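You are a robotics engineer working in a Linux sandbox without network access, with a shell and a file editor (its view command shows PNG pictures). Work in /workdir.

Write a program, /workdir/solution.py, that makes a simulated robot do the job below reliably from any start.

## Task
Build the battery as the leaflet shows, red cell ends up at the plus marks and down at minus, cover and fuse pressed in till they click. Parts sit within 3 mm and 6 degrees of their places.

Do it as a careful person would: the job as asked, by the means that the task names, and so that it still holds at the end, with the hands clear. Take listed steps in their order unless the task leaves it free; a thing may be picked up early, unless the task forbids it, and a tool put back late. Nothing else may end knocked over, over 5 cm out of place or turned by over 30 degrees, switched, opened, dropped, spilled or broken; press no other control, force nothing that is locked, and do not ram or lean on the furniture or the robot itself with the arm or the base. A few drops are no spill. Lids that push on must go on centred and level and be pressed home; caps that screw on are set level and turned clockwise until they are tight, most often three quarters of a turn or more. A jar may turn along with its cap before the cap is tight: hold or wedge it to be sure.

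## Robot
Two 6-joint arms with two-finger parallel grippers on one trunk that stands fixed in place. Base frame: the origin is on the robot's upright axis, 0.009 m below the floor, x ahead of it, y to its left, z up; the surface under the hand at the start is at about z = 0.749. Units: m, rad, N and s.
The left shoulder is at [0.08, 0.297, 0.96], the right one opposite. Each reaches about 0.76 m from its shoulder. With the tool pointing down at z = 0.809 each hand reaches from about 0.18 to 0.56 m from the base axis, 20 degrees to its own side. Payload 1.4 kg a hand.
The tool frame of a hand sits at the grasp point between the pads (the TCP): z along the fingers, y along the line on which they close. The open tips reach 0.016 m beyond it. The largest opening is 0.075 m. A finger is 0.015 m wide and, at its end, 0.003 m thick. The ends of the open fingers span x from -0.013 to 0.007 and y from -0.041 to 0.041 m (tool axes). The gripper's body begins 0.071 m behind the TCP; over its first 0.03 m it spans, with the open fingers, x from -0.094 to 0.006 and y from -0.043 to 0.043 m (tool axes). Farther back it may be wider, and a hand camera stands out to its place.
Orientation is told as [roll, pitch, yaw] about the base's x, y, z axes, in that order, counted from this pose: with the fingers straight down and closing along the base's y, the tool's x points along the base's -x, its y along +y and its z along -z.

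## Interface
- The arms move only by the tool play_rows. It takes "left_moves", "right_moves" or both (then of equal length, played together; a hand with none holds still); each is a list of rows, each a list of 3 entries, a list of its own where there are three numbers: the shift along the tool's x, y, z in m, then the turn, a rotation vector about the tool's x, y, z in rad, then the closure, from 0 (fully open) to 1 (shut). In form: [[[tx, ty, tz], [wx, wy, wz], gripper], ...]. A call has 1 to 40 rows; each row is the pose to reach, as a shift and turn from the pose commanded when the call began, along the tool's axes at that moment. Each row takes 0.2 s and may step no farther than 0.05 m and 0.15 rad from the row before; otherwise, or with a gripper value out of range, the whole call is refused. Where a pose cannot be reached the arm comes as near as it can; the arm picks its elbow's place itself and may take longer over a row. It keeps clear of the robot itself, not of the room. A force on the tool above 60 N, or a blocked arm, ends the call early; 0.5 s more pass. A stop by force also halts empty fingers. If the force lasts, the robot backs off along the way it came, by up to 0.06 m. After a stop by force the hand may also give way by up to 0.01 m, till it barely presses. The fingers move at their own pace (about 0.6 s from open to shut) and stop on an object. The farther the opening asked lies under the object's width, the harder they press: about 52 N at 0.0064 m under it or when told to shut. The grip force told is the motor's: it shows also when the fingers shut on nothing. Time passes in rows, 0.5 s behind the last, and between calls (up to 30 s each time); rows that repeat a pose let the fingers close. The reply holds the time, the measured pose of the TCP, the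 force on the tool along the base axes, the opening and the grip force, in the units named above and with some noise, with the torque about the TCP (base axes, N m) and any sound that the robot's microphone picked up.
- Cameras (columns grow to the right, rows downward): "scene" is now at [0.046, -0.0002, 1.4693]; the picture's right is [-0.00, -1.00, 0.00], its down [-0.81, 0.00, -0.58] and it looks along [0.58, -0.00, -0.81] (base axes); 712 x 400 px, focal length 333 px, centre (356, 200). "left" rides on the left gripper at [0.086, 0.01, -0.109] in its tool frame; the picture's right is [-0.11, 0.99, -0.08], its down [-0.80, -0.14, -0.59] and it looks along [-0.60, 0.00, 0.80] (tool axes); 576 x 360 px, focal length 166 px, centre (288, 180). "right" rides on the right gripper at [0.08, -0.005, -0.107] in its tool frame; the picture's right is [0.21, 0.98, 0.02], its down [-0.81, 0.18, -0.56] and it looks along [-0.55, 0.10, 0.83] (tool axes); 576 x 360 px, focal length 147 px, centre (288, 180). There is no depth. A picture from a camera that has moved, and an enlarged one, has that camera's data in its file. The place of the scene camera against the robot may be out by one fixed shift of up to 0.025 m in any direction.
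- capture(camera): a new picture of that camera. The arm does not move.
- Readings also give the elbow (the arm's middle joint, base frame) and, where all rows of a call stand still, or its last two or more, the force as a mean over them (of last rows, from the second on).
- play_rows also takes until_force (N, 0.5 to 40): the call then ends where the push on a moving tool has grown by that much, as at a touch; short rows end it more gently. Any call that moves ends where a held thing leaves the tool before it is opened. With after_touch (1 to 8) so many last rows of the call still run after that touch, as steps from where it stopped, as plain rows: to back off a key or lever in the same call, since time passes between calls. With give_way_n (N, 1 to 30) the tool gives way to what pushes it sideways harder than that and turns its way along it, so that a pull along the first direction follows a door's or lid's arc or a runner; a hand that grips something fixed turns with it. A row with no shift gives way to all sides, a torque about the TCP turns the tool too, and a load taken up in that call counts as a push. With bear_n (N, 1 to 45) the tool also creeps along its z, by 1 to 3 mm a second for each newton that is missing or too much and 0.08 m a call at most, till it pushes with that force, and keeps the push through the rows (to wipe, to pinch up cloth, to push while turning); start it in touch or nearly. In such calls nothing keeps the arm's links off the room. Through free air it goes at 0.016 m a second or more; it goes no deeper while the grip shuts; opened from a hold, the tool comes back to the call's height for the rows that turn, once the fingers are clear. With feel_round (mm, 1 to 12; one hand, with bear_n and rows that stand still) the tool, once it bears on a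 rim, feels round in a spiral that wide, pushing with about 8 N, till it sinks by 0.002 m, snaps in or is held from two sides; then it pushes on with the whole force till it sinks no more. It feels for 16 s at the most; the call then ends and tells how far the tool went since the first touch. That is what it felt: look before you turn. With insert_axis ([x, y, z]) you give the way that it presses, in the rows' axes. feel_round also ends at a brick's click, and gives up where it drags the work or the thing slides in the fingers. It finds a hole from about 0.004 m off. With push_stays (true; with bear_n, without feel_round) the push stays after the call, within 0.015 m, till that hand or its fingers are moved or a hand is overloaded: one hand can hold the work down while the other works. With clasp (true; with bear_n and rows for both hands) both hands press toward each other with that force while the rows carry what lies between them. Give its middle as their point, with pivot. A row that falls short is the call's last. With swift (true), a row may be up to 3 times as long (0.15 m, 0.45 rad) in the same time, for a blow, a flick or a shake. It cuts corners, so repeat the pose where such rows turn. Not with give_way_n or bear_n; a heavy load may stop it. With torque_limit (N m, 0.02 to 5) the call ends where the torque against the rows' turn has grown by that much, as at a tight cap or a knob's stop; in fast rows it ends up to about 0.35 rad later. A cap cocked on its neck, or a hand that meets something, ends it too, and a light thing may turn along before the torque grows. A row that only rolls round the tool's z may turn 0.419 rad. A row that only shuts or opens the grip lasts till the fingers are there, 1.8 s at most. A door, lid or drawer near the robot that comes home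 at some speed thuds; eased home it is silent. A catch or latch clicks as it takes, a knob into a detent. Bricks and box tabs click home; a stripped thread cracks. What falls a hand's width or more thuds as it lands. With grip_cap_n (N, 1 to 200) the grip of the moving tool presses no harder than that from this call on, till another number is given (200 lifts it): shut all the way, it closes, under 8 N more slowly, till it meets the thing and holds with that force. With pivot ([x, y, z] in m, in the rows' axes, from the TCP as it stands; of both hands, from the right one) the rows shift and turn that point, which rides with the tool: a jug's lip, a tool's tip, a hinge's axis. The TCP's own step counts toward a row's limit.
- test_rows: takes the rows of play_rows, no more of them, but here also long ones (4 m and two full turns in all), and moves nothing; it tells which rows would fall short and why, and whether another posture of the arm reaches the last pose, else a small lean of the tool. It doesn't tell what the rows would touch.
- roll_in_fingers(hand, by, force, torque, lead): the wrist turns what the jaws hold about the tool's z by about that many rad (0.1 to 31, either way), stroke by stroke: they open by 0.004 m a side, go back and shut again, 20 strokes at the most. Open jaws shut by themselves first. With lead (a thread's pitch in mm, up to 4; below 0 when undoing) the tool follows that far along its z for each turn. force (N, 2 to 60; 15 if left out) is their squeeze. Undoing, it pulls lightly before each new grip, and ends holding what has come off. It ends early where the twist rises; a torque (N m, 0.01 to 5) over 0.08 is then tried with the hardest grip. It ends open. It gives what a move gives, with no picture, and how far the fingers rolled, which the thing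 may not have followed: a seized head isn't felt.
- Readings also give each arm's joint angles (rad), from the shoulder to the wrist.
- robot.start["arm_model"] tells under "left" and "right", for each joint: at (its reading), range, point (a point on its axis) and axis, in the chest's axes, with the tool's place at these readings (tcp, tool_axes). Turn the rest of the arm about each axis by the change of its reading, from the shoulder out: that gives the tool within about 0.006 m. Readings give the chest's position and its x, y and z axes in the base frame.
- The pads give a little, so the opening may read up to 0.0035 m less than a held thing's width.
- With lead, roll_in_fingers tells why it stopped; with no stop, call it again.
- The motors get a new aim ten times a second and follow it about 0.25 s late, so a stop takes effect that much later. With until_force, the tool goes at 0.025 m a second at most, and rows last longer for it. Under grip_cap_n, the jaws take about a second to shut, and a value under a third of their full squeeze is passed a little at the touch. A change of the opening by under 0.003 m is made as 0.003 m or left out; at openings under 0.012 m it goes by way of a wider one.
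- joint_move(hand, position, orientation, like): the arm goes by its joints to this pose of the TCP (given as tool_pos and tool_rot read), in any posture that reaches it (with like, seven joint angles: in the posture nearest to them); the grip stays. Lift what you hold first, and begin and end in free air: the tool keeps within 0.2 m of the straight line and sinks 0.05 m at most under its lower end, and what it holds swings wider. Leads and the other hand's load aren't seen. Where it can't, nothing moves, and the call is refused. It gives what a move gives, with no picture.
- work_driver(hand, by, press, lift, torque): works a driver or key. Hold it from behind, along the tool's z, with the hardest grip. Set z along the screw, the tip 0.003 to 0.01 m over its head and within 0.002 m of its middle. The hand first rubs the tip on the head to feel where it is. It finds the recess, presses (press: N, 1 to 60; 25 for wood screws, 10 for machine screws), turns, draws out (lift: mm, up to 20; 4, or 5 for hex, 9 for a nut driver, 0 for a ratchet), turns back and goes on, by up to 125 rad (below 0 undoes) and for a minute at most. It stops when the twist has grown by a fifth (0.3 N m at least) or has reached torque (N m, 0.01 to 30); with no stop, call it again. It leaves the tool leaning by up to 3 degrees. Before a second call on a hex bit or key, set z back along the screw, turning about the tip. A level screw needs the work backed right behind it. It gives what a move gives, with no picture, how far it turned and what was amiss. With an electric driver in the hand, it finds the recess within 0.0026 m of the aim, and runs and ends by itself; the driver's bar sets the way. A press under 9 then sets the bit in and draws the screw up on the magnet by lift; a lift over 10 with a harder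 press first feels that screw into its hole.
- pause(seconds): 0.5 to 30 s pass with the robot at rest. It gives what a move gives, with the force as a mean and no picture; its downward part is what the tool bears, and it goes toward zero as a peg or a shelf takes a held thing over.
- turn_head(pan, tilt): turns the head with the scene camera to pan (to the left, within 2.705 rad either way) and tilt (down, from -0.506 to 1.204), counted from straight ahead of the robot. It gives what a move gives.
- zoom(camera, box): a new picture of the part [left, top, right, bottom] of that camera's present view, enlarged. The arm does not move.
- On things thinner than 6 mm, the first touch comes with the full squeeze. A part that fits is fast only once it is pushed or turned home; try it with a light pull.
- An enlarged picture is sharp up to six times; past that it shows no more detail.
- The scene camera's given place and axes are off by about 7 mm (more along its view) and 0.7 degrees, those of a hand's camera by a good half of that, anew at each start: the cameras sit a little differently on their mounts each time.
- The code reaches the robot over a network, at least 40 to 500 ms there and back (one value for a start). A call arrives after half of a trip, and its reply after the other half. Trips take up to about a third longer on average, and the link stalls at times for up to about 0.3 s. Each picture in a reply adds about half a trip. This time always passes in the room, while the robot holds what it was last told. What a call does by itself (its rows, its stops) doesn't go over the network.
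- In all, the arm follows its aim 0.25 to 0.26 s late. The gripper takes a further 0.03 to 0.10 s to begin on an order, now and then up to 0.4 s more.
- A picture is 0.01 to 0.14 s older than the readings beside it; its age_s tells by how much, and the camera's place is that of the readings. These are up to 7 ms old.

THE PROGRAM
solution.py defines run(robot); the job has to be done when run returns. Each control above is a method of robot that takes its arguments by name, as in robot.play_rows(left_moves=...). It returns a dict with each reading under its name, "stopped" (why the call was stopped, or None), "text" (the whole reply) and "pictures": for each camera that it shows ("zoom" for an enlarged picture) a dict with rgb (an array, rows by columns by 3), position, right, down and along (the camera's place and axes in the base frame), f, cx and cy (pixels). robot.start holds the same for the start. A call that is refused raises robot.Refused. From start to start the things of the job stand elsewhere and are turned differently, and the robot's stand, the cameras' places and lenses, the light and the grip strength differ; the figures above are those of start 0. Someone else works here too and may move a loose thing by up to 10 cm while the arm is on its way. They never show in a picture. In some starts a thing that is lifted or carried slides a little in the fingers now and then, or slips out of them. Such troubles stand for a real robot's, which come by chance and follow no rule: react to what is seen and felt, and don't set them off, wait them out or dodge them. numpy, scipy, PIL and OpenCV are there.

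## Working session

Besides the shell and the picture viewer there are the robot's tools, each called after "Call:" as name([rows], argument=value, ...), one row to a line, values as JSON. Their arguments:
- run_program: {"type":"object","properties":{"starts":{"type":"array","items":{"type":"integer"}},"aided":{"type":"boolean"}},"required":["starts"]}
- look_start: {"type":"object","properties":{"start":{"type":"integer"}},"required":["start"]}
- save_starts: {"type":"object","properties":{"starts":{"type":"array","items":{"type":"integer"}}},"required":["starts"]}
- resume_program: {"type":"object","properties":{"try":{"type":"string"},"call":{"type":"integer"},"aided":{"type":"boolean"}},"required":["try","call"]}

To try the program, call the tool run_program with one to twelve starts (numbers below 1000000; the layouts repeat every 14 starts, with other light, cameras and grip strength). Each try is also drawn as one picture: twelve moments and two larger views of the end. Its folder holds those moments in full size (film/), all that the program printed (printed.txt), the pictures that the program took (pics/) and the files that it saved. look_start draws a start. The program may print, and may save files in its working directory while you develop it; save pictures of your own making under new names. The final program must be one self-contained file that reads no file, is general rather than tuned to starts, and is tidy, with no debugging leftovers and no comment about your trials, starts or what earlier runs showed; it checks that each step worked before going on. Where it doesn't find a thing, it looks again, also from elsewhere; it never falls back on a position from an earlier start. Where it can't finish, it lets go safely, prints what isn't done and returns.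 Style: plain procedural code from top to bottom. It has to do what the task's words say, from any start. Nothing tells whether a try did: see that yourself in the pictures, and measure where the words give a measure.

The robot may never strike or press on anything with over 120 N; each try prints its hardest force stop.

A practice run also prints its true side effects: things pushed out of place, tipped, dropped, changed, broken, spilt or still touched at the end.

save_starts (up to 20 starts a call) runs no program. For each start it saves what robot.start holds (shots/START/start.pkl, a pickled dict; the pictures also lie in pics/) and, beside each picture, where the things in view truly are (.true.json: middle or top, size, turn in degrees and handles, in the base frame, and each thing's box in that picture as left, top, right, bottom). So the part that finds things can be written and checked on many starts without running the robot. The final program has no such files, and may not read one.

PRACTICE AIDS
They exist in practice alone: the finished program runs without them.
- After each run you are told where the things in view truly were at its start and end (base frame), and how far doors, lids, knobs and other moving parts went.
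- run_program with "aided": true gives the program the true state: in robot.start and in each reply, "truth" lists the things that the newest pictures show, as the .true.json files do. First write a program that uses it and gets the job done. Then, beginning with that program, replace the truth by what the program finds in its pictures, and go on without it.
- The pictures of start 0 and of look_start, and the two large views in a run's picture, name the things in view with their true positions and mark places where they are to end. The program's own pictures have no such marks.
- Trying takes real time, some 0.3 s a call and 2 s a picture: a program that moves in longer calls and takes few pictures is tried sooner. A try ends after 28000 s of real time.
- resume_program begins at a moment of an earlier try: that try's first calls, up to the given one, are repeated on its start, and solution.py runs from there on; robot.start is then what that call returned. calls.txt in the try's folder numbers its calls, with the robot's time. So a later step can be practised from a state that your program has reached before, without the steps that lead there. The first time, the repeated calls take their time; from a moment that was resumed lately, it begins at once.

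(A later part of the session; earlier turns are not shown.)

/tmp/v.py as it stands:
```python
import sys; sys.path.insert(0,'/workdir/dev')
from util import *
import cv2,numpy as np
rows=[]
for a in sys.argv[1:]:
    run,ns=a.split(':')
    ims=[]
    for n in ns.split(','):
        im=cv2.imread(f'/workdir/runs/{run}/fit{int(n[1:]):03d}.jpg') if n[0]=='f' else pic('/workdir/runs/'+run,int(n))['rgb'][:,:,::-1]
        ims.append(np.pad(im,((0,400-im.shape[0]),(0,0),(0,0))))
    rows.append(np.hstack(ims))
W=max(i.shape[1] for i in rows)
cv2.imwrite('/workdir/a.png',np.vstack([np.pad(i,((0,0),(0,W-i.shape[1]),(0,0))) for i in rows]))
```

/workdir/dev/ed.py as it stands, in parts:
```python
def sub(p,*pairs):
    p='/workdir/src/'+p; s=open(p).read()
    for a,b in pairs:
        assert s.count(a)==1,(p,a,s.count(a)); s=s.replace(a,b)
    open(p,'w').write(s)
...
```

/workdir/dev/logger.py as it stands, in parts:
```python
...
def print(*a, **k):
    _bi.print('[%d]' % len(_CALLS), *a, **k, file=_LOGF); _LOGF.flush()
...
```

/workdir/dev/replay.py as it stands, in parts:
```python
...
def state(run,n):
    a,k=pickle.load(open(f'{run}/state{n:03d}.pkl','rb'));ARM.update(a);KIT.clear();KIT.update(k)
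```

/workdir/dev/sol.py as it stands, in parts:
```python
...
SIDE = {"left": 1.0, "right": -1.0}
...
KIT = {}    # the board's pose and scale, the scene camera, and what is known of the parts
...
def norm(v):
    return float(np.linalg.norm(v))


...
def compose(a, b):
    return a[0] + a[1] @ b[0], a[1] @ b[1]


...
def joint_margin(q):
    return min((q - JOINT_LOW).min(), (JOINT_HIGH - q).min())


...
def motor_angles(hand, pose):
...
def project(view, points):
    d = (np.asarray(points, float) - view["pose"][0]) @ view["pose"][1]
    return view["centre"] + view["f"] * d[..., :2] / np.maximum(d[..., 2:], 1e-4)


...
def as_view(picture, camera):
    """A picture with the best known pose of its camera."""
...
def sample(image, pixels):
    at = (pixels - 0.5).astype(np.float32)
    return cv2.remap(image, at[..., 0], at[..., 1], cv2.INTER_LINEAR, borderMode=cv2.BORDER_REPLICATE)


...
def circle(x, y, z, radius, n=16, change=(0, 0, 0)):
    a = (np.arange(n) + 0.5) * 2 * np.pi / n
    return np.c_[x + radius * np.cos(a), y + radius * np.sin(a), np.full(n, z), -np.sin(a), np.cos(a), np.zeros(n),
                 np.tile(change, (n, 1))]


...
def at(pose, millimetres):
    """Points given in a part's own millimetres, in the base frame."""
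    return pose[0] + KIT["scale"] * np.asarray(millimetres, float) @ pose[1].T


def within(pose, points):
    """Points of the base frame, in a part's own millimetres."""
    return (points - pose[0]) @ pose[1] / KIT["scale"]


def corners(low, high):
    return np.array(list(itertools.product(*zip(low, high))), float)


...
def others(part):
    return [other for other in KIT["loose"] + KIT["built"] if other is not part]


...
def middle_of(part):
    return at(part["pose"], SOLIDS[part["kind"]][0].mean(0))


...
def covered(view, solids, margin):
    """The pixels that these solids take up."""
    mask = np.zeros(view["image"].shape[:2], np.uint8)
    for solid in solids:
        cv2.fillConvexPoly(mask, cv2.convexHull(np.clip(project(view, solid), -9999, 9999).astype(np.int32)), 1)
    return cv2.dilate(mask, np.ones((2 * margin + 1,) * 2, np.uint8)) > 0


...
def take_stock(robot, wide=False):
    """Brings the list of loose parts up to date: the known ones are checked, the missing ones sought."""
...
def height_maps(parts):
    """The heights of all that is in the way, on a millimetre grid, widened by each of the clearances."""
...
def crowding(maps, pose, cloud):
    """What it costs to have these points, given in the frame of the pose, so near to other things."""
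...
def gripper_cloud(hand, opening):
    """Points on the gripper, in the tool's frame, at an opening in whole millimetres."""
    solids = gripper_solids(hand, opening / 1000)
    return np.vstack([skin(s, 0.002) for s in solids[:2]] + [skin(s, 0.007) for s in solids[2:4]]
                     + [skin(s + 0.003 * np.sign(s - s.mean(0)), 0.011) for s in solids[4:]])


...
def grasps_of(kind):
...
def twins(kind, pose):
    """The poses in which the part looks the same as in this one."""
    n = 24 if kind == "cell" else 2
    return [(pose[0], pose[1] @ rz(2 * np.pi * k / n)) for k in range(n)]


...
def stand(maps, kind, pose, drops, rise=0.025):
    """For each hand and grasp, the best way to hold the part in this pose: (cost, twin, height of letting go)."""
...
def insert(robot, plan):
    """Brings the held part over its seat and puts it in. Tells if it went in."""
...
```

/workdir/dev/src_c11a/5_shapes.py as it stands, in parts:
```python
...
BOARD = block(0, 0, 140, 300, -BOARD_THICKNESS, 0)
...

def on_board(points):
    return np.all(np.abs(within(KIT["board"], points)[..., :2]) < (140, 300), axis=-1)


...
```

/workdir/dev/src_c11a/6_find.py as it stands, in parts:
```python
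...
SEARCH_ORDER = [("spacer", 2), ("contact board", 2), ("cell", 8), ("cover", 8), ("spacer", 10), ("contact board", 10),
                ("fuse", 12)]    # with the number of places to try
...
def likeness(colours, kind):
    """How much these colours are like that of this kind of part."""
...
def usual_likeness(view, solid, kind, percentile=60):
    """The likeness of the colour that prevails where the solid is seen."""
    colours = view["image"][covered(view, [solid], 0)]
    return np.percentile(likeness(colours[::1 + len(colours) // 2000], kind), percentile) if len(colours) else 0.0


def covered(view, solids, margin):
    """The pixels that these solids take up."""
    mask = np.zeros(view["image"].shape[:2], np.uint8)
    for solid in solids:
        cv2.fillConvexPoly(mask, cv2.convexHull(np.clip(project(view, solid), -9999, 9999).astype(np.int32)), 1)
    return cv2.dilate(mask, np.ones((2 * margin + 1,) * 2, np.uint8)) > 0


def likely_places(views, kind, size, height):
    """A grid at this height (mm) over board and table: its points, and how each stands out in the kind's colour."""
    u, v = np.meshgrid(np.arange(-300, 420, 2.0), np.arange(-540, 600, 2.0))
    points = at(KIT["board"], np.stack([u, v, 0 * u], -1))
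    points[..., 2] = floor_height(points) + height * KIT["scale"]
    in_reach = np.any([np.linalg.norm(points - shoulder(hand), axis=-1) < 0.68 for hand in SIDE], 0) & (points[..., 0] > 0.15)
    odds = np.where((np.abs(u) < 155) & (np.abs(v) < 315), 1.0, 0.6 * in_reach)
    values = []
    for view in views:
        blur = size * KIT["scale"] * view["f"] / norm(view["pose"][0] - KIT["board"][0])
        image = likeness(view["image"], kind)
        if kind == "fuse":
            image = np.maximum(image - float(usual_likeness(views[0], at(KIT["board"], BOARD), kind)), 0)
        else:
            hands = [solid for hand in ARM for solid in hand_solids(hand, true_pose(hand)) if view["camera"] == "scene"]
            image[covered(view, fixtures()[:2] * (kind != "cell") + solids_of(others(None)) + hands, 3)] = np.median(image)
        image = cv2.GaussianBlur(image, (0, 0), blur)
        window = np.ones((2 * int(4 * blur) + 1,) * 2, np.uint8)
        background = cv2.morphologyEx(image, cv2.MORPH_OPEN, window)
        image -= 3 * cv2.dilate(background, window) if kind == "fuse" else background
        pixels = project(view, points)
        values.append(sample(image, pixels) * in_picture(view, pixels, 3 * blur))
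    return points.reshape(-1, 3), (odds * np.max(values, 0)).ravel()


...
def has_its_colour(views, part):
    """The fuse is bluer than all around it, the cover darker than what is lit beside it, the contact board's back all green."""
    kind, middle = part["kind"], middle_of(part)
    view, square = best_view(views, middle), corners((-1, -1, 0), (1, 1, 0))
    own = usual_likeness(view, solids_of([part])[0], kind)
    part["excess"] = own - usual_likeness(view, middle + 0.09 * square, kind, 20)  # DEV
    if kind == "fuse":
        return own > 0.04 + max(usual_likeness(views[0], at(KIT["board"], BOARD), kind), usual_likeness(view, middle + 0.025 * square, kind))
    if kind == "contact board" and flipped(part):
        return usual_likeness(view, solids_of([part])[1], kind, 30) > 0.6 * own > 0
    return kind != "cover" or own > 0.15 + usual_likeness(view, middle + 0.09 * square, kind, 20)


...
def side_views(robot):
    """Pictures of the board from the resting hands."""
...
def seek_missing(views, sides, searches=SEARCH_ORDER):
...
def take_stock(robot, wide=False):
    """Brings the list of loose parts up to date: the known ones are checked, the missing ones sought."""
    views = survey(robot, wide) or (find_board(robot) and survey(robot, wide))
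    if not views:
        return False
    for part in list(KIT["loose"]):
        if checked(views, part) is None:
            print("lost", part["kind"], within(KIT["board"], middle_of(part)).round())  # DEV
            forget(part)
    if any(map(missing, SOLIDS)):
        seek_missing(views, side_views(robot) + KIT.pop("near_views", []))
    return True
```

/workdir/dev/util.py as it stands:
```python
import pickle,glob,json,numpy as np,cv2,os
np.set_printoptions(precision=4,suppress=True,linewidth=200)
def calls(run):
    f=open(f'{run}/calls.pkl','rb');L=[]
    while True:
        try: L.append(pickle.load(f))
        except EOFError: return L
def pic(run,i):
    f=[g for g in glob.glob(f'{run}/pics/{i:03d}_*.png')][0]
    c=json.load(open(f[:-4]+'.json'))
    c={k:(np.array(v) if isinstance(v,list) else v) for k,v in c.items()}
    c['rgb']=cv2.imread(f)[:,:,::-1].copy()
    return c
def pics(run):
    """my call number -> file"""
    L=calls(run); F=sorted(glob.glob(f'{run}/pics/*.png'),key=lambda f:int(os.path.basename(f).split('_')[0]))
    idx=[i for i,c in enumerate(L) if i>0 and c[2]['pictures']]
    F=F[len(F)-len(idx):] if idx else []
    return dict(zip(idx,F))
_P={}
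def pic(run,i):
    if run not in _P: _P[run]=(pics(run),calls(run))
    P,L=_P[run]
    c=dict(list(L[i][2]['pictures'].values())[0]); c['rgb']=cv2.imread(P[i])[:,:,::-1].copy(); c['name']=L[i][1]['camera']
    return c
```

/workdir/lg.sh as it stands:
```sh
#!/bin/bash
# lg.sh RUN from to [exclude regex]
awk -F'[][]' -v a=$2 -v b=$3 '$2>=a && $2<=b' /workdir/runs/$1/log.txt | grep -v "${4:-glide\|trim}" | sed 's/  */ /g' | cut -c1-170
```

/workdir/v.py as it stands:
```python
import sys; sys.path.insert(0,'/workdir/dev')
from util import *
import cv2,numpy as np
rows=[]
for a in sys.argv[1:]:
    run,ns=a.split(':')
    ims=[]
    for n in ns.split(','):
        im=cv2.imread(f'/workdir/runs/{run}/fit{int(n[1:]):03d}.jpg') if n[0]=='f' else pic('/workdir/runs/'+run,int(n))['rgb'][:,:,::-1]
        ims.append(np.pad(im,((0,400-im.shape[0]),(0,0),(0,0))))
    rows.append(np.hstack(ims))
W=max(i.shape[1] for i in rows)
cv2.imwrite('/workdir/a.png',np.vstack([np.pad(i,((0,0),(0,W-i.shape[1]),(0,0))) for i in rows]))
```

View /workdir/a.png

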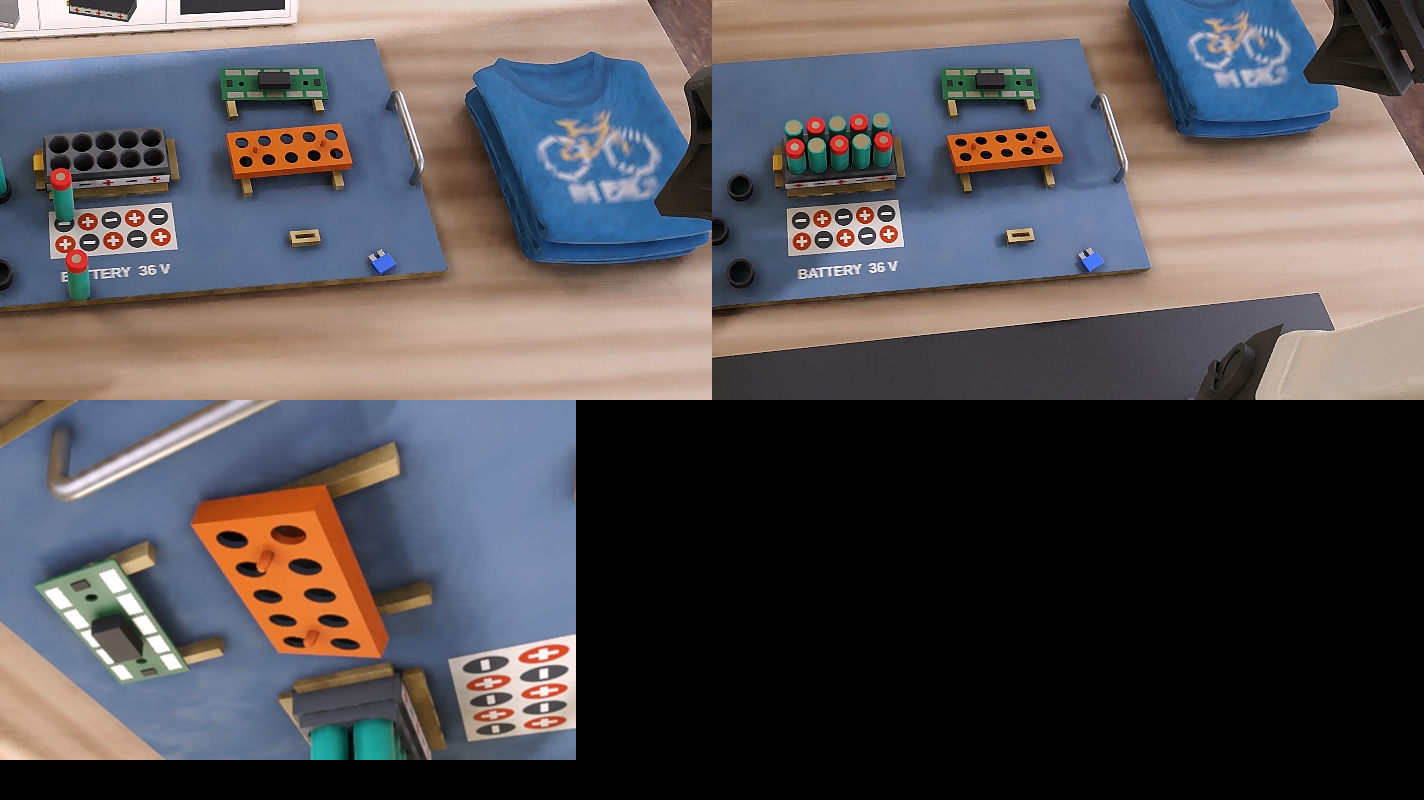

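```bash
cd /workdir && cat dev/replay.py | head -60; cat > dev/t_a.py <<'E'
import sys; sys.path.insert(0,'/workdir/dev')
from replay import *
import sol
from sol import *
state('048_start176',471)
p=[p for p in KIT['loose'] if p['kind']=='spacer'][0]
maps=height_maps(others(p))
print(len(stand(maps,'spacer',p['pose'],[(0,0)])))
for hand in SIDE:
  for k,h in enumerate(grasps_of('spacer')[:7]):
    for tw in twins('spacer',p['pose']):
        t=compose(tw,h['pose'])
        c=gripper_cloud(hand,h['opening'])
        print(hand,k,t[1][2].round(2),round(joint_margin(motor_angles(hand,t)),2),crowding(maps,t,c),round(((t[0]+c@t[1].T)[:,2].min()-KIT['board'][0][2])*1000,1))
E
python3 dev/t_a.py | head -32
```

```text
import sys; sys.path.insert(0,'/workdir/dev')
from util import *
import sol
from sol import *
class Fake:
    def __init__(s,run): s.start=calls(run)[0][2]
def show(view,outlines,name='a.png',sc=2,hits=None):
    im=cv2.resize(view['image'][:,:,::-1].clip(0,255).astype(np.uint8),None,fx=sc,fy=sc,interpolation=cv2.INTER_CUBIC)
    for k,p in enumerate(project(view,outlines[:,:3])):
        if np.abs(p).max()<5000: cv2.circle(im,tuple(((p*sc-.5)*16).astype(int)),16,(0,255,255) if hits is None or hits[k] else (255,0,255),-1,cv2.LINE_AA,4)
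    if name: cv2.imwrite(name,im)
    return im
def truth(run,upto=10**9):
    T={}
    for c in calls(run)[:upto]:
        t=c[2].get('truth',[])
        if isinstance(t,dict): t=t.get('things',sum([v['things'] if isinstance(v,dict) else v for v in t.values()],[]))
        for x in t: T.setdefault((x['name'],tuple(np.round(x['centre'],2))),x)
    return list(T.values())
def true_board(run):
    b=[t for t in truth(run) if t['name']=='battery kit board'][0]
    s=b['size'][0]/.6
    return np.array([b['centre'][0],b['centre'][1],b['foot_top_z'][0]+.012*s]),s,b['yaw']+90
def begin(run):
    L=calls(run); set_up(Fake(run))
    KIT.update(scale=0.001,f=L[0][2]['pictures']['scene']['f'])
    KIT['camera']=camera_pose(pic(run,5))
    keep=sol.look; sol.look=lambda r,c,p: as_view(pic(run,6),'scene')
    find_board(None); sol.look=keep
    return L
RUNS=[f'runs/010_start{i}' for i in (0,1,2,3,5,7,8,9,10,11,12,13)]
def draw_parts(v,parts,sc=1):
    O=[]
    for p in parts:
        o=placed(part_outline(p,within(p['pose'],v['pose'][0])),p['pose']);O.append(o[~hidden(v['pose'][0],o[:,:3],solids_of(parts))])
    return show(v,np.vstack(O),None,sc)
def case(run,n):
    who,a,k,part,V=pickle.load(open(f'{run}/case{n:03d}.pkl','rb'));ARM.update(a);KIT.clear();KIT.update(k)
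    for i,v in enumerate(V): v['image']=cv2.GaussianBlur(pic(run,n-len(V)+1+i)['rgb'].astype(np.float32),(0,0),.8)
    for v in V:
        if v['camera'] in ARM and 'stoop' in KIT: v['pose']=hand_camera(v['camera'],true_pose(v['camera'],v['q']))
    return who,part,V
def serve(V):
    it=iter(V); sol.look_at=lambda *a: next(it)
_CALLS=[]
exec("def dev_fit"+open('/workdir/dev/logger.py').read().split("def dev_fit")[1].split("def dev_save")[0].replace("'fit%03d%s.jpg' % (len(_CALLS), tag)","'/workdir/a.png'").replace(", [1, 95]",""))
sol.dev_fit=dev_fit
def state(run,n):
    a,k=pickle.load(open(f'{run}/state{n:03d}.pkl','rb'));ARM.update(a);KIT.clear();KIT.update(k)Traceback (most recent call last):
  File "/workdir/dev/t_a.py", line 5, in <module>
    state('048_start176',471)
    ~~~~~^^^^^^^^^^^^^^^^^^^^
  File "/workdir/dev/replay.py", line 49, in state
    a,k=pickle.load(open(f'{run}/state{n:03d}.pkl','rb'));ARM.update(a);KIT.clear();KIT.update(k)
                    ~~~~^^^^^^^^^^^^^^^^^^^^^^^^^^^^^^^^
FileNotFoundError: [Errno 2] No such file or directory: '048_start176/state471.pkl'
```

```bash
cd /workdir && grep -n "fuse" runs/048_start172/log.txt | sed 's/  */ /g' | cut -c1-150 | head -70
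```

```text
63:[48] found fuse [ 27. 523. -6.] [-0. 0. -1.] 63 14 0.21
638:[637] PLAN fuse left 17.9 False 0 26 0.019 [203. 524. 7.] [-120. 60. 19.]
640:[640] fit fuse s14/32 s0/0 l24/80 l0/0 moved [-3.8 -0.9 -0. ] [ 0.1 -0.1 -0.7] [-4. 11. 15. 14. -2. 2.]
641:[640] fit fuse l28/80 l0/0 moved [-1.5 -1.2 0.1] [-0.1 -0.7 -5.8] [-7. 13. 14. 5. 2. 2.]
642:[640] The fuse is not where it was.
645:[646] found fuse [-141. -168. -6.] [ 0.01 -0. -1. ] 130 13 0.21
646:[646] PLAN fuse right 16.2 False 0 30 0.016 [-141. -168. 7.] [ -95. -240. 19.]
648:[649] fit fuse s61/80 s52/57 r71/80 r10/14 moved [-2. 1. 0.] [ 0.2 1.3 -4.1] [-5. 1. 3. -7. -1. 3.]
659:[659] fit fuse s0/0 s21/22 l36/49 l132/155 r26/44 r8/9 moved [ 0.1 -1.5 -0.2] [-0.3 -1.2 0. ] grip change [ 2. -0.1 -1.4] [ -3. 3. 7. -13. 3. 3.]
664:[667] lost fuse [ -97. -242. 6.]
665:[669] found fuse [158. 508. -6.] [-0. 0. -1.] 59 15 0.17
666:[669] PLAN fuse left 17.0 False 0 27 0.019 [158. 508. 7.] [-120. 60. 19.]
668:[672] fit fuse s26/66 s0/0 l13/74 l0/0 moved [-3.6 1.8 -0. ] [ -0.2 -0.4 -17. ] [-16. 6. -2. -21. 25. -3.]
669:[672] fit fuse l9/74 l0/0 moved [-0.5 -0.1 -0. ] [-0. -0.1 1.1] [-18. 6. -3. -25. 30. -5.]
670:[672] The fuse is not where it was.
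673:[678] found fuse [161. 430. -10.] [ 0.39 -0.92 -0. ] 47 23 0.21
674:[678] PLAN fuse left 6.5 True 0.0052 1 0.019 [156. 442. -10.] [ 0. 4. 89.]
677:[681] fit fuse s0/0 s9/9 l12/72 l0/0 moved [-1. 0.3 -0. ] [ 7.4 0. -0. ] [-18. -7. -17. -43. 18. 5.]
678:[681] fit fuse l12/72 l0/0 moved [-1. 0.3 -0. ] [ 7.4 0. -0. ] [-18. -7. -17. -43. 18. 5.]
679:[681] The fuse is not where it was.
682:[687] found fuse [150. 506. -6.] [-0. 0. -1.] 65 15 0.24
683:[687] PLAN fuse left 17.3 False 0 28 0.019 [150. 506. 7.] [-103. -30. 19.]
685:[690] fit fuse s11/27 s0/0 l9/62 l0/0 moved [-0.2 3.8 0. ] [-0.2 0.6 -4. ] [ 7. 11. 15. 11. -13. -4.]
686:[690] fit fuse l6/60 l0/0 moved [ 1. 1.7 -0. ] [-0. -0. 0.4] [ 7. 10. 13. 11. -12. -3.]
687:[690] The fuse is not where it was.
690:[696] found fuse [ 137. -471. -10.] [-0.77 -0.63 -0. ] 51 29 0.09
691:[696] PLAN fuse right 6.6 True 0.0052 0 0.019 [ 148. -463. -10.] [ 0. 4. 89.]
694:[699] fit fuse s10/70 s5/5 r6/65 r0/0 moved [3.1 2.2 0. ] [-1.3 -0. 0.1] [ 11. -3. -7. -10. -17. 1.]
695:[699] fit fuse r8/65 r0/0 moved [ 1.1 0.1 -0. ] [-0.9 -0. -0. ] [ 6. -2. -6. -8. -11. 1.]
696:[699] The fuse is not where it was.
699:[705] found fuse [147. 503. -6.] [-0. 0. -1.] 66 14 0.22
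700:[705] PLAN fuse left 17.3 False 0 33 0.016 [147. 503. 7.] [ -95. -240. 19.]
702:[708] fit fuse s23/77 s0/0 l9/73 l0/0 moved [-0.4 0.5 -0.1] [ 0.2 0.3 -0. ] [ 6. 17. 22. 15. -20. -3.]
703:[708] fit fuse l15/73 l0/0 moved [1.2 0.8 0. ] [ 0.3 0.1 -10.1] [ 7. 17. 20. 12. -21. -2.]
704:[708] The fuse is not where it was.
707:[714] found fuse [162. 497. -6.] [-0. 0. -1.] 82 71 0.18
708:[714] PLAN fuse left 18.0 False 0 27 0.019 [162. 497. 7.] [-120. 60. 19.]
710:[717] fit fuse s7/17 s0/0 l10/72 l0/0 moved [-0.1 0.5 0. ] [-0. -0.1 -2.7] [-2. 4. 11. 21. 2. -2.]
711:[717] fit fuse l11/72 l0/0 moved [ 0.2 -0. -0. ] [ 0. -0. -2.8] [-3. 4. 11. 22. 3. -2.]
712:[717] The fuse is not where it was.
715:[723] found fuse [163. 558. -6.] [-0. 0. -1.] 51 27 0.3
716:[723] PLAN fuse left 18.2 False 0.007 35 0.016 [163. 558. 7.] [-120. 47. 2.]
718:[726] fit fuse s22/78 s0/0 l10/74 l0/0 moved [ 1.4 -0.1 0. ] [0.1 0. 0.2] [-2. 5. 8. 10. -2. -3.]
719:[726] fit fuse l11/74 l0/0 moved [-0.7 0.7 0. ] [ 0.1 0. -0.6] [-2. 6. 9. 10. -2. -3.]
720:[726] The fuse is not where it was.
723:[732] found fuse [ 80. 466. -10.] [ 0.92 0.4 -0. ] 50 24 0.19
724:[732] PLAN fuse left 7.9 False 0 3 0.019 [ 68. 462. -10.] [-111. -86. 2.]
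727:[735] fit fuse s23/74 s0/0 l16/74 l0/0 moved [ 2.8 0.1 -0. ] [ 2.4 0.2 -0.2] [-10. 2. 6. 9. 22. -5.]
728:[735] fit fuse l14/74 l0/0 moved [-1. -0.9 0.1] [-4.4 -0.1 0. ] [-9. 6. 10. 9. 19. -4.]
729:[735] The fuse is not where it was.
732:[741] found fuse [155. 537. -10.] [ 0.16 0.99 -0. ] 57 17 0.29
733:[741] PLAN fuse left 8.4 False 0 4 0.019 [152. 524. -10.] [ -96. -104. 2.]
736:[744] fit fuse s17/74 s0/0 l16/74 l0/0 moved [1.4 0.3 0. ] [ 3.2 -0. 0. ] [ -3. -3. -8. -14. 5. -5.]
737:[744] fit fuse l17/73 l0/0 moved [ 0.3 0.6 -0. ] [ 3.9 0.1 -0. ] [ -2. -4. -7. -12. 4. -4.]
738:[744] The fuse is not where it was.
741:[750] found fuse [103. 483. -10.] [ 0.36 0.93 -0. ] 49 25 0.25
742:[750] PLAN fuse left 8.5 False 0 2 0.019 [ 98. 472. -10.] [-120. 73. 2.]
745:[753] fit fuse s19/74 s0/0 l14/73 l0/0 moved [ 1.6 -3. -0. ] [-3.3 -0. -0. ] [-16. 5. 4. -5. 26. -1.]
746:[753] fit fuse l18/74 l0/0 moved [ 0.2 -0. 0. ] [-1.4 -0. -0. ] [-12. 3. 2. -6. 19. 0.]
747:[753] The fuse is not where it was.
750:[759] found fuse [179. 403. 1.] [-0. 0. 1.] 52 6 0.15
771:[779] Not done: 1 x fuse to be built in.
```

```bash
cd /workdir && sed -i "s#'048_start176'#'runs/048_start176'#" dev/t_a.py; python3 dev/t_a.py | grep right; python3 v.py 048_start172:667,666 048_start172:669,668; ./lg.sh 048_start172 746 779 | cut -c1-130 | grep -v slide | tail -8
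```

```text
right 0 [ 0.31 -0.33 -0.89] 0.5 inf -5.8
right 0 [ 0.33  0.33 -0.88] 0.36 inf -5.9
right 1 [ 0.15 -0.33 -0.93] 0.42 inf -5.0
right 1 [ 0.17  0.33 -0.93] 0.43 inf -5.1
right 2 [-0.01 -0.33 -0.94] 0.34 inf -4.1
right 2 [ 0.01  0.33 -0.94] 0.49 inf -4.1
right 3 [-0.17 -0.33 -0.93] 0.26 inf -5.0
right 3 [-0.15  0.33 -0.93] 0.54 inf -4.9
right 4 [-0.33 -0.33 -0.88] 0.17 inf -5.8
right 4 [-0.31  0.33 -0.89] 0.55 inf -5.7
right 5 [-0.48 -0.33 -0.81] 0.08 inf -6.3
right 5 [-0.46  0.33 -0.82] 0.47 inf -6.3
right 6 [-0.61 -0.33 -0.72] -0.02 inf -6.7
right 6 [-0.6   0.33 -0.73] 0.38 inf -6.7
[753] fit fuse s19/74 s0/0 l14/73 l0/0 moved [ 1.6 -3. -0. ] [-3.3 -0. -0. ] [-16. 5. 4. -5. 26. -1.]
[753] fit fuse l18/74 l0/0 moved [ 0.2 -0. 0. ] [-1.4 -0. -0. ] [-12. 3. 2. -6. 19. 0.]
[753] The fuse is not where it was.
[754] STATE built
[759] found fuse [179. 403. 1.] [-0. 0. 1.] 52 6 0.15
[779] board 0.9874686716791979
[779] BOARD [ 2. -0.5 0. ] [0. 0. 0.5]
[779] Not done: 1 x fuse to be built in.
```

View /workdir/a.png

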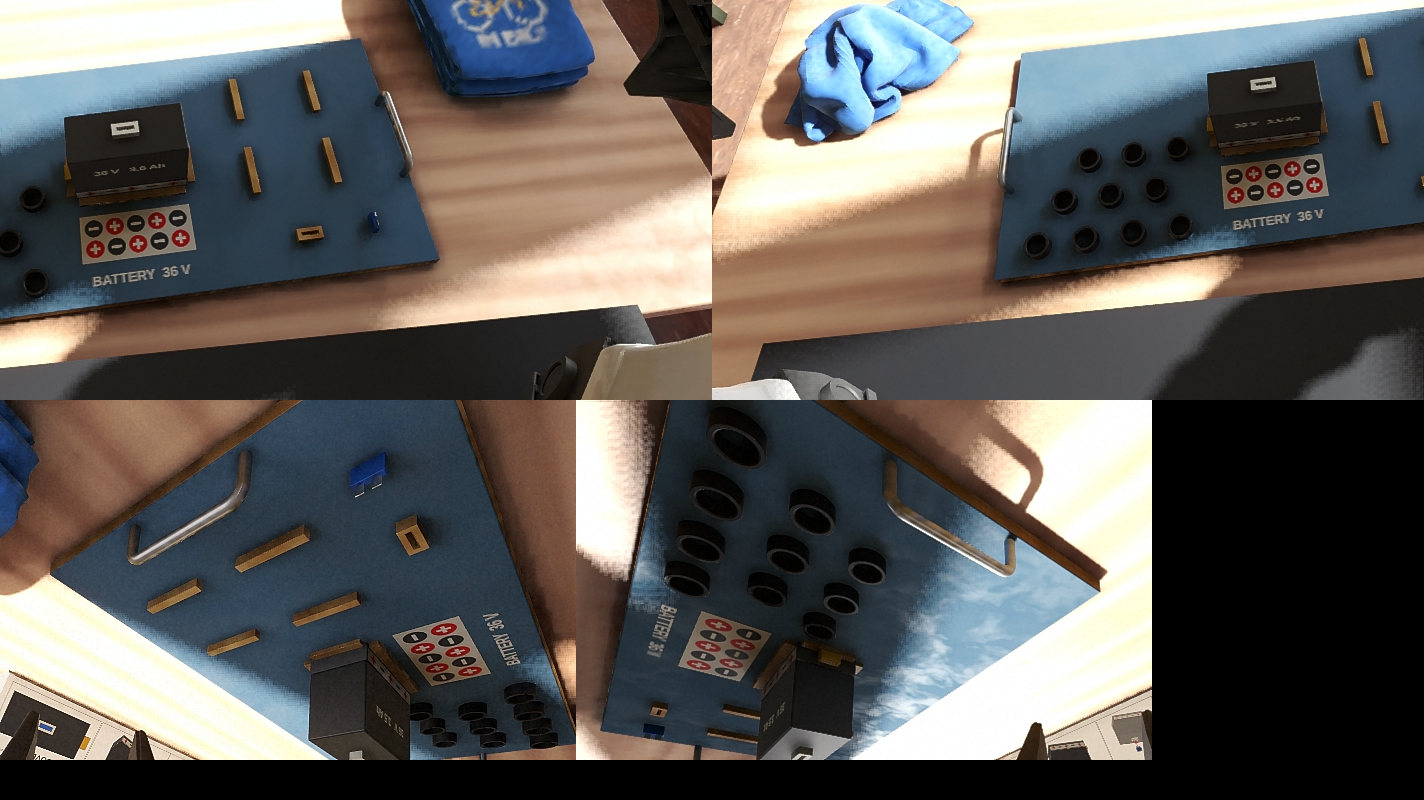

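```bash
cd /workdir && cat src/3_vision.py | sed -n 1,125p; cat dev/t_find.py
```

```text
# ---------------------------------------------------------------- cameras and edges

def camera_pose(picture):
    axes = np.c_[picture["right"], picture["down"], picture["along"]]
    return np.array(picture["position"], float), Rotation.from_matrix(axes).as_matrix()


def nudged(pose, x):
    """The pose shifted by x[:3] and turned about itself by x[3:6]."""
    return pose[0] + x[:3], turn(x[3:6]) @ pose[1]


def hand_camera(hand, pose):
    return compose(pose, nudged(ARM[hand]["mount"], ARM[hand]["errors"][9:]))


def project(view, points):
    d = (np.asarray(points, float) - view["pose"][0]) @ view["pose"][1]
    return view["centre"] + view["f"] * d[..., :2] / np.maximum(d[..., 2:], 1e-4)


def on_level(view, pixels, z):
    """Where the rays of these pixels meet the height z."""
    flat = (np.asarray(pixels, float) - view["centre"]) / view["f"]
    rays = np.concatenate([flat, np.ones_like(flat[..., :1])], -1) @ view["pose"][1].T
    return view["pose"][0] + rays * (z - view["pose"][0][2]) / np.minimum(rays[..., 2:], -1e-3)


def as_view(picture, camera):
    """A picture with the best known pose of its camera."""
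    view = {"camera": camera, "f": picture["f"], "centre": np.array([picture["cx"], picture["cy"]]),
            "image": cv2.GaussianBlur(picture["rgb"].astype(np.float32), (0, 0), 0.8)}
    if camera == "scene":
        view["pose"] = KIT["camera"]
    else:
        view["q"] = ARM[camera]["q"] = inverse(camera, compose(camera_pose(picture), invert(ARM[camera]["mount"])))
        view["pose"] = hand_camera(camera, true_pose(camera))
    return view


def whole_view(camera, pose=None):
    if camera == "scene":
        return {"pose": KIT["camera"], "f": KIT["f"], "centre": np.array([356.0, 200.0])}
    return {"pose": hand_camera(camera, pose or true_pose(camera)), "f": ARM[camera]["f"], "centre": np.array([288.0, 180.0])}


def look(robot, camera, points):
    """An enlarged picture that holds the given points."""
    view = whole_view(camera)
    size = 2 * view["centre"]
    pixels = project(view, points)
    half = size / 2 * min(1.0, max(1 / 6, *(np.ptp(pixels, axis=0) / size)))
    middle = np.clip((pixels.min(0) + pixels.max(0)) / 2, half, size - half)
    box = [int(round(c)) for c in (*(middle - half), *(middle + half))]
    return as_view(robot.zoom(camera=camera, box=box)["pictures"]["zoom"], camera)


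def look_at(robot, camera, point, detail=2.2):
    """A picture around the point, with about so many pixels to the millimetre."""
    view = whole_view(camera)
    span = view["pose"][1][:, :2] @ view["centre"] / (1000 * detail)
    return look(robot, camera, [point - span, point + span])


def sample(image, pixels):
    at = (pixels - 0.5).astype(np.float32)
    return cv2.remap(image, at[..., 0], at[..., 1], cv2.INTER_LINEAR, borderMode=cv2.BORDER_REPLICATE)


def in_picture(view, pixels, border=2):
    return np.all((pixels > border) & (pixels < np.array(view["image"].shape[1::-1]) - border), axis=-1)


# An outline has a row for each of its points: place, direction (the inside is on its left), and how the
# colour changes from inside to outside (zeros where any change will do).

def circle(x, y, z, radius, n=16, change=(0, 0, 0)):
    a = (np.arange(n) + 0.5) * 2 * np.pi / n
    return np.c_[x + radius * np.cos(a), y + radius * np.sin(a), np.full(n, z), -np.sin(a), np.cos(a), np.zeros(n),
                 np.tile(change, (n, 1))]


def line(a, b, step=4.0, change=(0, 0, 0)):
    a, b = np.array(a, float), np.array(b, float)
    n = max(2, int(norm(b - a) / step))
    return np.c_[a + np.outer((np.arange(n) + 0.5) / n, b - a), np.tile(np.r_[unit(b - a), change], (n, 1))]


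def rectangle(x, y, z, dx, dy, step=4.0, change=(0, 0, 0)):
    c = [(x + dx, y - dy, z), (x + dx, y + dy, z), (x - dx, y + dy, z), (x - dx, y - dy, z)]
    return np.vstack([line(c[i], c[(i + 1) % 4], step, change) for i in range(4)])


def at(pose, millimetres):
    """Points given in a part's own millimetres, in the base frame."""
    return pose[0] + KIT["scale"] * np.asarray(millimetres, float) @ pose[1].T


def within(pose, points):
    """Points of the base frame, in a part's own millimetres."""
    return (points - pose[0]) @ pose[1] / KIT["scale"]


def corners(low, high):
    return np.array(list(itertools.product(*zip(low, high))), float)


def placed(outline, pose):
    return np.c_[at(pose, outline[:, :3]), outline[:, 3:6] @ pose[1].T, outline[:, 6:]]


def traced(view, outline):
    """The outline in the picture: its pixels, and the directions along it and outward across it."""
    pixels = project(view, outline[:, :3])
    along = project(view, outline[:, :3] + 1e-4 * outline[:, 3:6]) - pixels
    along /= np.linalg.norm(along, axis=1, keepdims=True) + 1e-12
    return pixels, along, np.c_[-along[:, 1], along[:, 0]]


def contrast(view, outline, pixels, across):
    """How plainly, from 0 to 1, the outline's edges show at these pixels."""
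    slope = sample(view["image"], pixels + across) - sample(view["image"], pixels - across)
    return np.clip(np.where(outline[:, 6:].any(1), (slope * outline[:, 6:]).sum(-1), np.abs(slope).mean(-1)) / 20, 0, 1)


from replay import *
import time
from multiprocessing import Pool
N={'cell':'battery cell','spacer':'cell spacer','contact board':'contact board','cover':'battery cover','fuse':'blade fuse'}
def one(run):
    sol.print=lambda *a: None
    A,K,V=pickle.load(open(run+'/scene.pkl','rb'));ARM.update(A);KIT.update(K)
    for v in V: v['image']=v['image'].astype(np.float32)
    t=time.time();seek_missing(V[:3],V[3:]);t=time.time()-t
    out=[];E=[]
    p,s,yaw=true_board(run);T=truth(run)
    for part in KIT['loose']:
        pts=np.vstack(SOLIDS[part['kind']]);c=within(KIT['board'],at(part['pose'],(pts.min(0)+pts.max(0))/2))
        e=min([norm(((np.array(x['centre'])-p)@rz(np.radians(yaw))/s*1000-c)[:2]) for x in T if x['name']==N[part['kind']]])
        sh=100*part['met']//(part['met']+part['missed'])
        if part['kind']=='cell': E.append((e,sh,round(part['pose'][1][2,2]),part['excess']))
        else: out.append(f"{part['kind'][:3]}{'' if abs(part['pose'][1][2,2])>.9 else 'L'}{e:.0f}({sh},{part['excess']:.2f})")
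    E=np.array(E)
    print(run[-7:],f'{t:.0f}s',len(E),'sum',E[:,2].sum(),'maxerr',E[:,0].max().round(1),'minshare',E[:,1].min(),E[:,3].min().round(2),*out,flush=True)
    pickle.dump(KIT['loose'],open(run+'/loose.pkl','wb'))
with Pool(2) as p: p.map(one,[r for r in RUNS if not sys.argv[1:] or r.split('start')[1] in sys.argv[1:]],1)
```

```bash
cd /workdir && cat > dev/t_fuse.py <<'E'
from replay import *
import re,time
from multiprocessing import Pool
def cases():
    for d in sorted(glob.glob('/workdir/runs/0[2-9][0-9]_start*')):
        if int(d.split('/')[-1][:3])<28 or not os.path.exists(d+'/log.txt'): continue
        k=0
        for l in open(d+'/log.txt'):
            m=re.match(r'\[(\d+)\] found fuse \[(.*?)\]',l)
            if m and os.path.exists(f'{d}/state{int(m[1])-5:03d}.pkl'):
                k+=1
                if k<4: yield d,int(m[1])-5,np.array(m[2].split(),float)
def one(c):
    d,n,p=c
    sol.print=lambda *a: None
    if d.endswith('048_start172'): p=np.array([-141,-168,-6.]) if n<650 else np.array([-97,-242,6.])
    out=[]
    for blank in (0,1):
        state(d,n); KIT.setdefault('failed',[])
        KIT['loose']=[q for q in KIT['loose'] if q['kind']!='fuse']; KIT.pop('near_views',0)
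        it=iter(range(n+1,n+6))
        def look(r,cam,pts):
            q=pic(d,next(it)); v=as_view(q,cam)
            if blank:
                m=covered(v,[at(KIT['board'],corners(p-[18,18,8],p+[18,18,14]))],3)
                q['rgb']=cv2.inpaint(q['rgb'],m.astype(np.uint8),3,cv2.INPAINT_TELEA); v=as_view(q,cam)
            return v
        sol.look=look
        keep=sol.missing; sol.missing=lambda k: k=='fuse' and keep(k)
        t=time.time()
        try: take_stock(None)
        finally: sol.missing=keep
        f=[q for q in KIT['loose'] if q['kind']=='fuse']
        if f:
            w=within(KIT['board'],middle_of(f[0])); e=norm((w-p)[:2])
            out.append((e<4 and not blank,f"{w.round()} {f[0]['pose'][1][:,2].round(1)} {f[0]['met']}/{f[0]['missed']} {time.time()-t:.0f}s"))
        else: out.append((bool(blank),f'none {time.time()-t:.0f}s'))
    if not all(o[0] for o in out) or sys.argv[1:]: print(d[-12:],n,p,*[o[1] for o in out],sep=' | ',flush=True)
    return [o[0] for o in out]
C=[c for c in cases() if not sys.argv[1:] or any(a in c[0] for a in sys.argv[1:])]
with Pool(2) as P: R=np.array(P.map(one,C,1))
print(len(C),R.sum(0))
E
cd dev && time python3 t_fuse.py | cut -c1-170
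```

```text
030_start119 | 43 | [ -94. -116.    2.] | [ -94. -116.    2.] [1.  0.2 0. ] 144/4 1s | [ -33. -488.   -3.] [-0.9  0.4  0. ] 40/23 8s
030_start119 | 645 | [80.  7.  2.] | [80.  7.  2.] [ 0.4 -0.9 -0. ] 99/6 1s | [ 123. -493.  -10.] [-0.7 -0.7 -0. ] 51/29 8s
030_start119 | 716 | [-83. -11.   2.] | [-83. -11.   2.] [-0.4 -0.9  0. ] 111/33 9s | [ 124. -493.  -10.] [-0.8 -0.6 -0. ] 52/28 8s
031_start119 | 264 | [-103.  -66.    2.] | [-103.  -66.    2.] [ 0.2  1.  -0. ] 142/1 1s | [ 121. -488.   -3.] [-0.9  0.4  0. ] 42/21 8s
031_start119 | 439 | [-78.  -5.   2.] | [-78.  -5.   2.] [ 0.8 -0.6  0. ] 116/26 1s | [ 124. -494.  -10.] [-0.8 -0.7 -0. ] 54/26 8s
031_start119 | 340 | [75. 11.  9.] | [75. 11.  9.] [ 0.2 -1.   0. ] 69/17 4s | [ 121. -488.   -3.] [-0.9  0.4  0. ] 41/22 8s
036_start135 | 43 | [-106. -246.    2.] | [-106. -246.    2.] [0.6 0.8 0. ] 144/10 1s | [ -28. -518.  -10.] [ 0.9 -0.3  0. ] 37/18 8s
036_start136 | 43 | [ -94. -125.    2.] | [ -94. -125.    2.] [ 0.9 -0.3 -0. ] 139/6 1s | [ -27. -497.  -10.] [0.8 0.6 0. ] 21/4 4s
036_start137 | 43 | [-127.  -81.    2.] | [-127.  -81.    2.] [-0.8 -0.6  0. ] 122/12 1s | [ -36. -526.    1.] [0. 0. 1.] 38/21 8s
/040_start25 | 43 | [-128.  -81.    2.] | [-128.  -81.    2.] [-0.9 -0.5  0. ] 128/6 1s | [ -30. -534.  -10.] [ 0.6 -0.8  0. ] 46/25 8s
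041_start153 | 611 | [ -25. -188.    2.] | [ -25. -188.    2.] [-1.  -0.3  0. ] 126/10 1s | [204. 386.  -6.] [-0.  0. -1.] 56/23 8s
045_start155 | 43 | [-132. -143.    2.] | [-132. -143.    2.] [-0.9  0.4  0. ] 120/17 1s | [ -48. -544.  -10.] [ 0.7 -0.7  0. ] 48/25 8s
045_start158 | 43 | [-150. -166.   -6.] | [-150. -166.   -6.] [-0. -0. -1.] 136/10 1s | [  3. 458.  -3.] [ 0.6  0.8 -0. ] 52/25 8s
045_start165 | 49 | [-127.  -81.    2.] | [-127.  -81.    2.] [-0.9 -0.5  0. ] 134/0 1s | [ 16. 518.  -6.] [ 0. -0. -1.] 62/15 2s
045_start164 | 43 | [ -94. -125.    2.] | [ -94. -125.    2.] [ 0.9 -0.3 -0. ] 141/6 2s | [-130. -451.  -10.] [-1. -0.  0.] 42/13 8s
045_start166 | 43 | [-135.  -97.    2.] | [-135.  -97.    2.] [-0.5  0.9  0. ] 122/20 2s | [ -36. -496.  -10.] [-0.7 -0.8  0. ] 39/10 8s
045_start167 | 688 | [-108. -215.    2.] | [-108. -215.    2.] [-1.  -0.3  0. ] 138/1 1s | [144. 508. -10.] [-0.4  0.9  0. ] 53/21 8s
045_start167 | 43 | [ 18. 539.  -6.] | [ 18. 539.  -6.] [ 0. -0. -1.] 66/11 7s | [-28. 507. -10.] [-0.3  0.9  0. ] 53/21 8s
045_start167 | 719 | [  -3. -255.    2.] | [  -3. -255.    2.] [ 0.  1. -0.] 95/0 1s | [144. 508. -10.] [-0.3  1.   0. ] 53/20 8s
048_start172 | 641 | [-141. -168.   -6.] | [-141. -168.   -6.] [ 0. -0. -1.] 130/13 4s | [192. 516. -10.] [ 0.6 -0.8  0. ] 57/13 3s
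048_start172 | 43 | [-141. -168.   -6.] | [ 27. 523.  -6.] [-0.  0. -1.] 63/14 7s | [ 27. 523.  -6.] [-0.  0. -1.] 63/13 7s
048_start172 | 664 | [ -97. -242.    6.] | [158. 508.  -6.] [-0.  0. -1.] 59/15 8s | [158. 508.  -6.] [-0.  0. -1.] 59/15 8s
048_start176 | 43 | [-129. -242.    2.] | [-129. -242.    2.] [-0.9 -0.4  0. ] 136/0 1s | [ -47. -544.  -10.] [0.8 0.7 0. ] 20/6 8s
048_start177 | 43 | [-106. -246.    2.] | [-106. -246.    2.] [0.6 0.8 0. ] 147/7 2s | [ -30. -519.    1.] [0. 0. 1.] 22/9 8s
048_start178 | 43 | [ -94. -125.    2.] | [ -94. -125.    2.] [ 0.9 -0.3 -0. ] 137/9 2s | [-135. -508.  -10.] [1.  0.1 0. ] 48/26 9s
048_start179 | 43 | [-128.  -81.    2.] | [-128.  -81.    2.] [-0.9 -0.5  0. ] 122/12 1s | [ -36. -526.    1.] [0. 0. 1.] 36/15 8s
048_start180 | 43 | [-135.  -97.    2.] | [-135.  -97.    2.] [-0.5  0.9  0. ] 130/12 1s | [ -41. -494.  -10.] [-0.9 -0.5 -0. ] 39/12 8smultiprocessing.pool.RemoteTraceback: 
"""
Traceback (most recent call last):
  File "/workdir/dev/t_fuse.py", line 31, in one
    try: take_stock(None)
         ~~~~~~~~~~^^^^^^
  File "/workdir/dev/sol.py", line 1279, in take_stock
    views = survey(robot, wide) or (find_board(robot) and survey(robot, wide))
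            ~~~~~~^^^^^^^^^^^^^
  File "/workdir/dev/sol.py", line 1253, in survey
    return views if align_board(views[0]) else None
                    ~~~~~~~~~~~^^^^^^^^^^
  File "/workdir/dev/sol.py", line 1219, in align_board
    seen = visible_marks(view)[1][:len(outline)]
           ~~~~~~~~~~~~~^^^^^^
  File "/workdir/dev/sol.py", line 997, in visible_marks
    return outline, ~hidden(eye, outline[:, :3], screens(view, others(part) + [part] * bool(part)))
                                                 ~~~~~~~^^^^^^^^^^^^^^^^^^^^^^^^^^^^^^^^^^^^^^^^^^
  File "/workdir/dev/sol.py", line 984, in screens
    return fixtures(sunk=1.5) + solids_of(parts) + [solid for hand in ARM for solid in arm_solids(hand, view["camera"])]
                                                                                       ~~~~~~~~~~^^^^^^^^^^^^^^^^^^^^^^
  File "/workdir/dev/sol.py", line 916, in arm_solids
    q, solids = ARM[hand]["q"], hand_solids(hand, true_pose(hand))
                                                  ~~~~~~~~~^^^^^^
  File "/workdir/dev/sol.py", line 176, in true_pose
    return link_pose(hand, (arm["q"] if q is None else q) + arm["local"], arm["errors"])
                                                                          ~~~^^^^^^^^^^
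KeyError: 'errors'
"""

The above exception was the direct cause of the following exception:

Traceback (most recent call last):
  File "/workdir/dev/t_fuse.py", line 41, in <module>
    with Pool(2) as P: R=np.array(P.map(one,C,1))
                                  ~~~~~^^^^^^^^^
KeyError: 'errors'

real	6m0.945s
user	11m43.446s
sys	0m3.828s
```

```bash
cd /workdir/dev && cat > x.py <<'E'
from ed import *
sub('5_shapes.py',
("""def on_board(points):
    return np.all(np.abs(within(KIT["board"], points)[..., :2]) < (140, 300), axis=-1)
""","""def on_board(points, margin=0):
    return np.all(np.abs(within(KIT["board"], points)[..., :2]) < (140 + margin, 300 + margin), axis=-1)
"""))
sub('6_find.py',
('''def covered(view''','''def board_blueness(views, camera):
    return usual_likeness(next(view for view in views if view["camera"] == camera), at(KIT["board"], BOARD), "fuse")


def covered(view'''),
("""    odds = np.where((np.abs(u) < 155) & (np.abs(v) < 315), 1.0, 0.6 * in_reach)
""","""    odds = np.where(on_board(points, 15), 1.0, 0.6 * in_reach)
"""),
("""float(usual_likeness(views[0], at(KIT["board"], BOARD), kind)), 0)""","""float(board_blueness(views, view["camera"])), 0)"""),
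("""        return own > 0.04 + max(usual_likeness(views[0], at(KIT["board"], BOARD), kind), usual_likeness(view, middle + 0.025 * square, kind))
""","""        ring = middle + circle(0, 0, 0, 0.022, 40)[None, :, :3]
        paler = likeness(sample(view["image"], project(view, ring)), kind) < np.where(on_board(ring, 10), own - 0.03, own / 3)
        return own > 0.04 + board_blueness(views, view["camera"]) and paler.mean() > 0.85
"""),
("""        seek_missing(views, side_views(robot) + KIT.pop("near_views", []))
""","""        sides = side_views(robot) + KIT.pop("near_views", [])
        seek_missing(views, sides)
        seek_missing(sides, views, SEARCH_ORDER[-1:])
"""))
E
python3 x.py; ../build.sh; sed -i 's/\[:3\])<28/[:3])<30/' t_fuse.py; python3 - <<'E'
s=open('/workdir/dev/t_fuse.py').read()
s=s.replace("    out=[]\n","    if d.endswith('045_start167') and n==43: p=None\n    if p is None: p=np.array(re.findall(r'found fuse \\[(.*?)\\]',open(d+'/log.txt').read())[1].split(),float)\n    out=[]\n")
open('/workdir/dev/t_fuse.py','w').write(s)
E
grep "fuse" ../runs/045_start167/log.txt | grep "found\|lost\|PLAN\|The" | cut -c1-120; time python3 t_fuse.py 172 167 | cut -c1-170
```

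```text
[48] found fuse [ 18. 539.  -6.] [ 0. -0. -1.] 66 11 0.23
[684] PLAN fuse left 19.0 False 0.007 35 0.015 [188. 537.   7.] [ 81. 196.   2.]
[687] The fuse is not where it was.
[693] found fuse [-108. -215.    2.] [-0.96 -0.29  0.  ] 138 1 0.29
[693] PLAN fuse right 12.2 False 0 16 0.019 [ -96. -211.    2.] [ -95. -253.    2.]
[715] PLAN fuse right 5.7 True 0.0052 0 0.019 [ -97. -255.    2.] [ 0.  4. 88.]
[718] The fuse lies the other way round.
[722] lost fuse [ -97. -242.    2.]
[724] found fuse [  -3. -255.    2.] [ 0.05  1.   -0.  ] 95 0 0.28
[724] PLAN fuse right 10.6 False 0 5 0.019 [  -3. -268.    2.] [-100. -105.    2.]
[744] PLAN fuse right 5.7 True 0.0052 1 0.019 [-101. -101.    2.] [ 0.  4. 88.]
045_start167 | 688 | [-108. -215.    2.] | [-108. -215.    2.] [-1.  -0.3  0. ] 138/1 1s | none 16s
045_start167 | 43 | [-108. -215.    2.] | [ 32. 546. -10.] [-0.7  0.7  0. ] 56/24 9s | [ 32. 546. -10.] [-0.7  0.7  0. ] 56/24 9s
045_start167 | 719 | [  -3. -255.    2.] | [  -3. -255.    2.] [ 0.  1. -0.] 95/0 1s | none 17s
048_start172 | 43 | [-141. -168.   -6.] | [-152. -165.   -6.] [-0. -0. -1.] 144/3 9s | none 17s
048_start172 | 641 | [-141. -168.   -6.] | [-141. -168.   -6.] [ 0. -0. -1.] 130/13 4s | none 17s
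048_start172 | 664 | [ -97. -242.    6.] | [ -95. -242.    6.] [ 0. -0. -1.] 121/27 9s | none 16s
6 [4 5]
real	1m10.222s
user	2m5.200s
sys	0m0.670s
```

```bash
cd /workdir && python3 v.py 045_start167:45,46 045_start167:48
```

```text
(no output)
```

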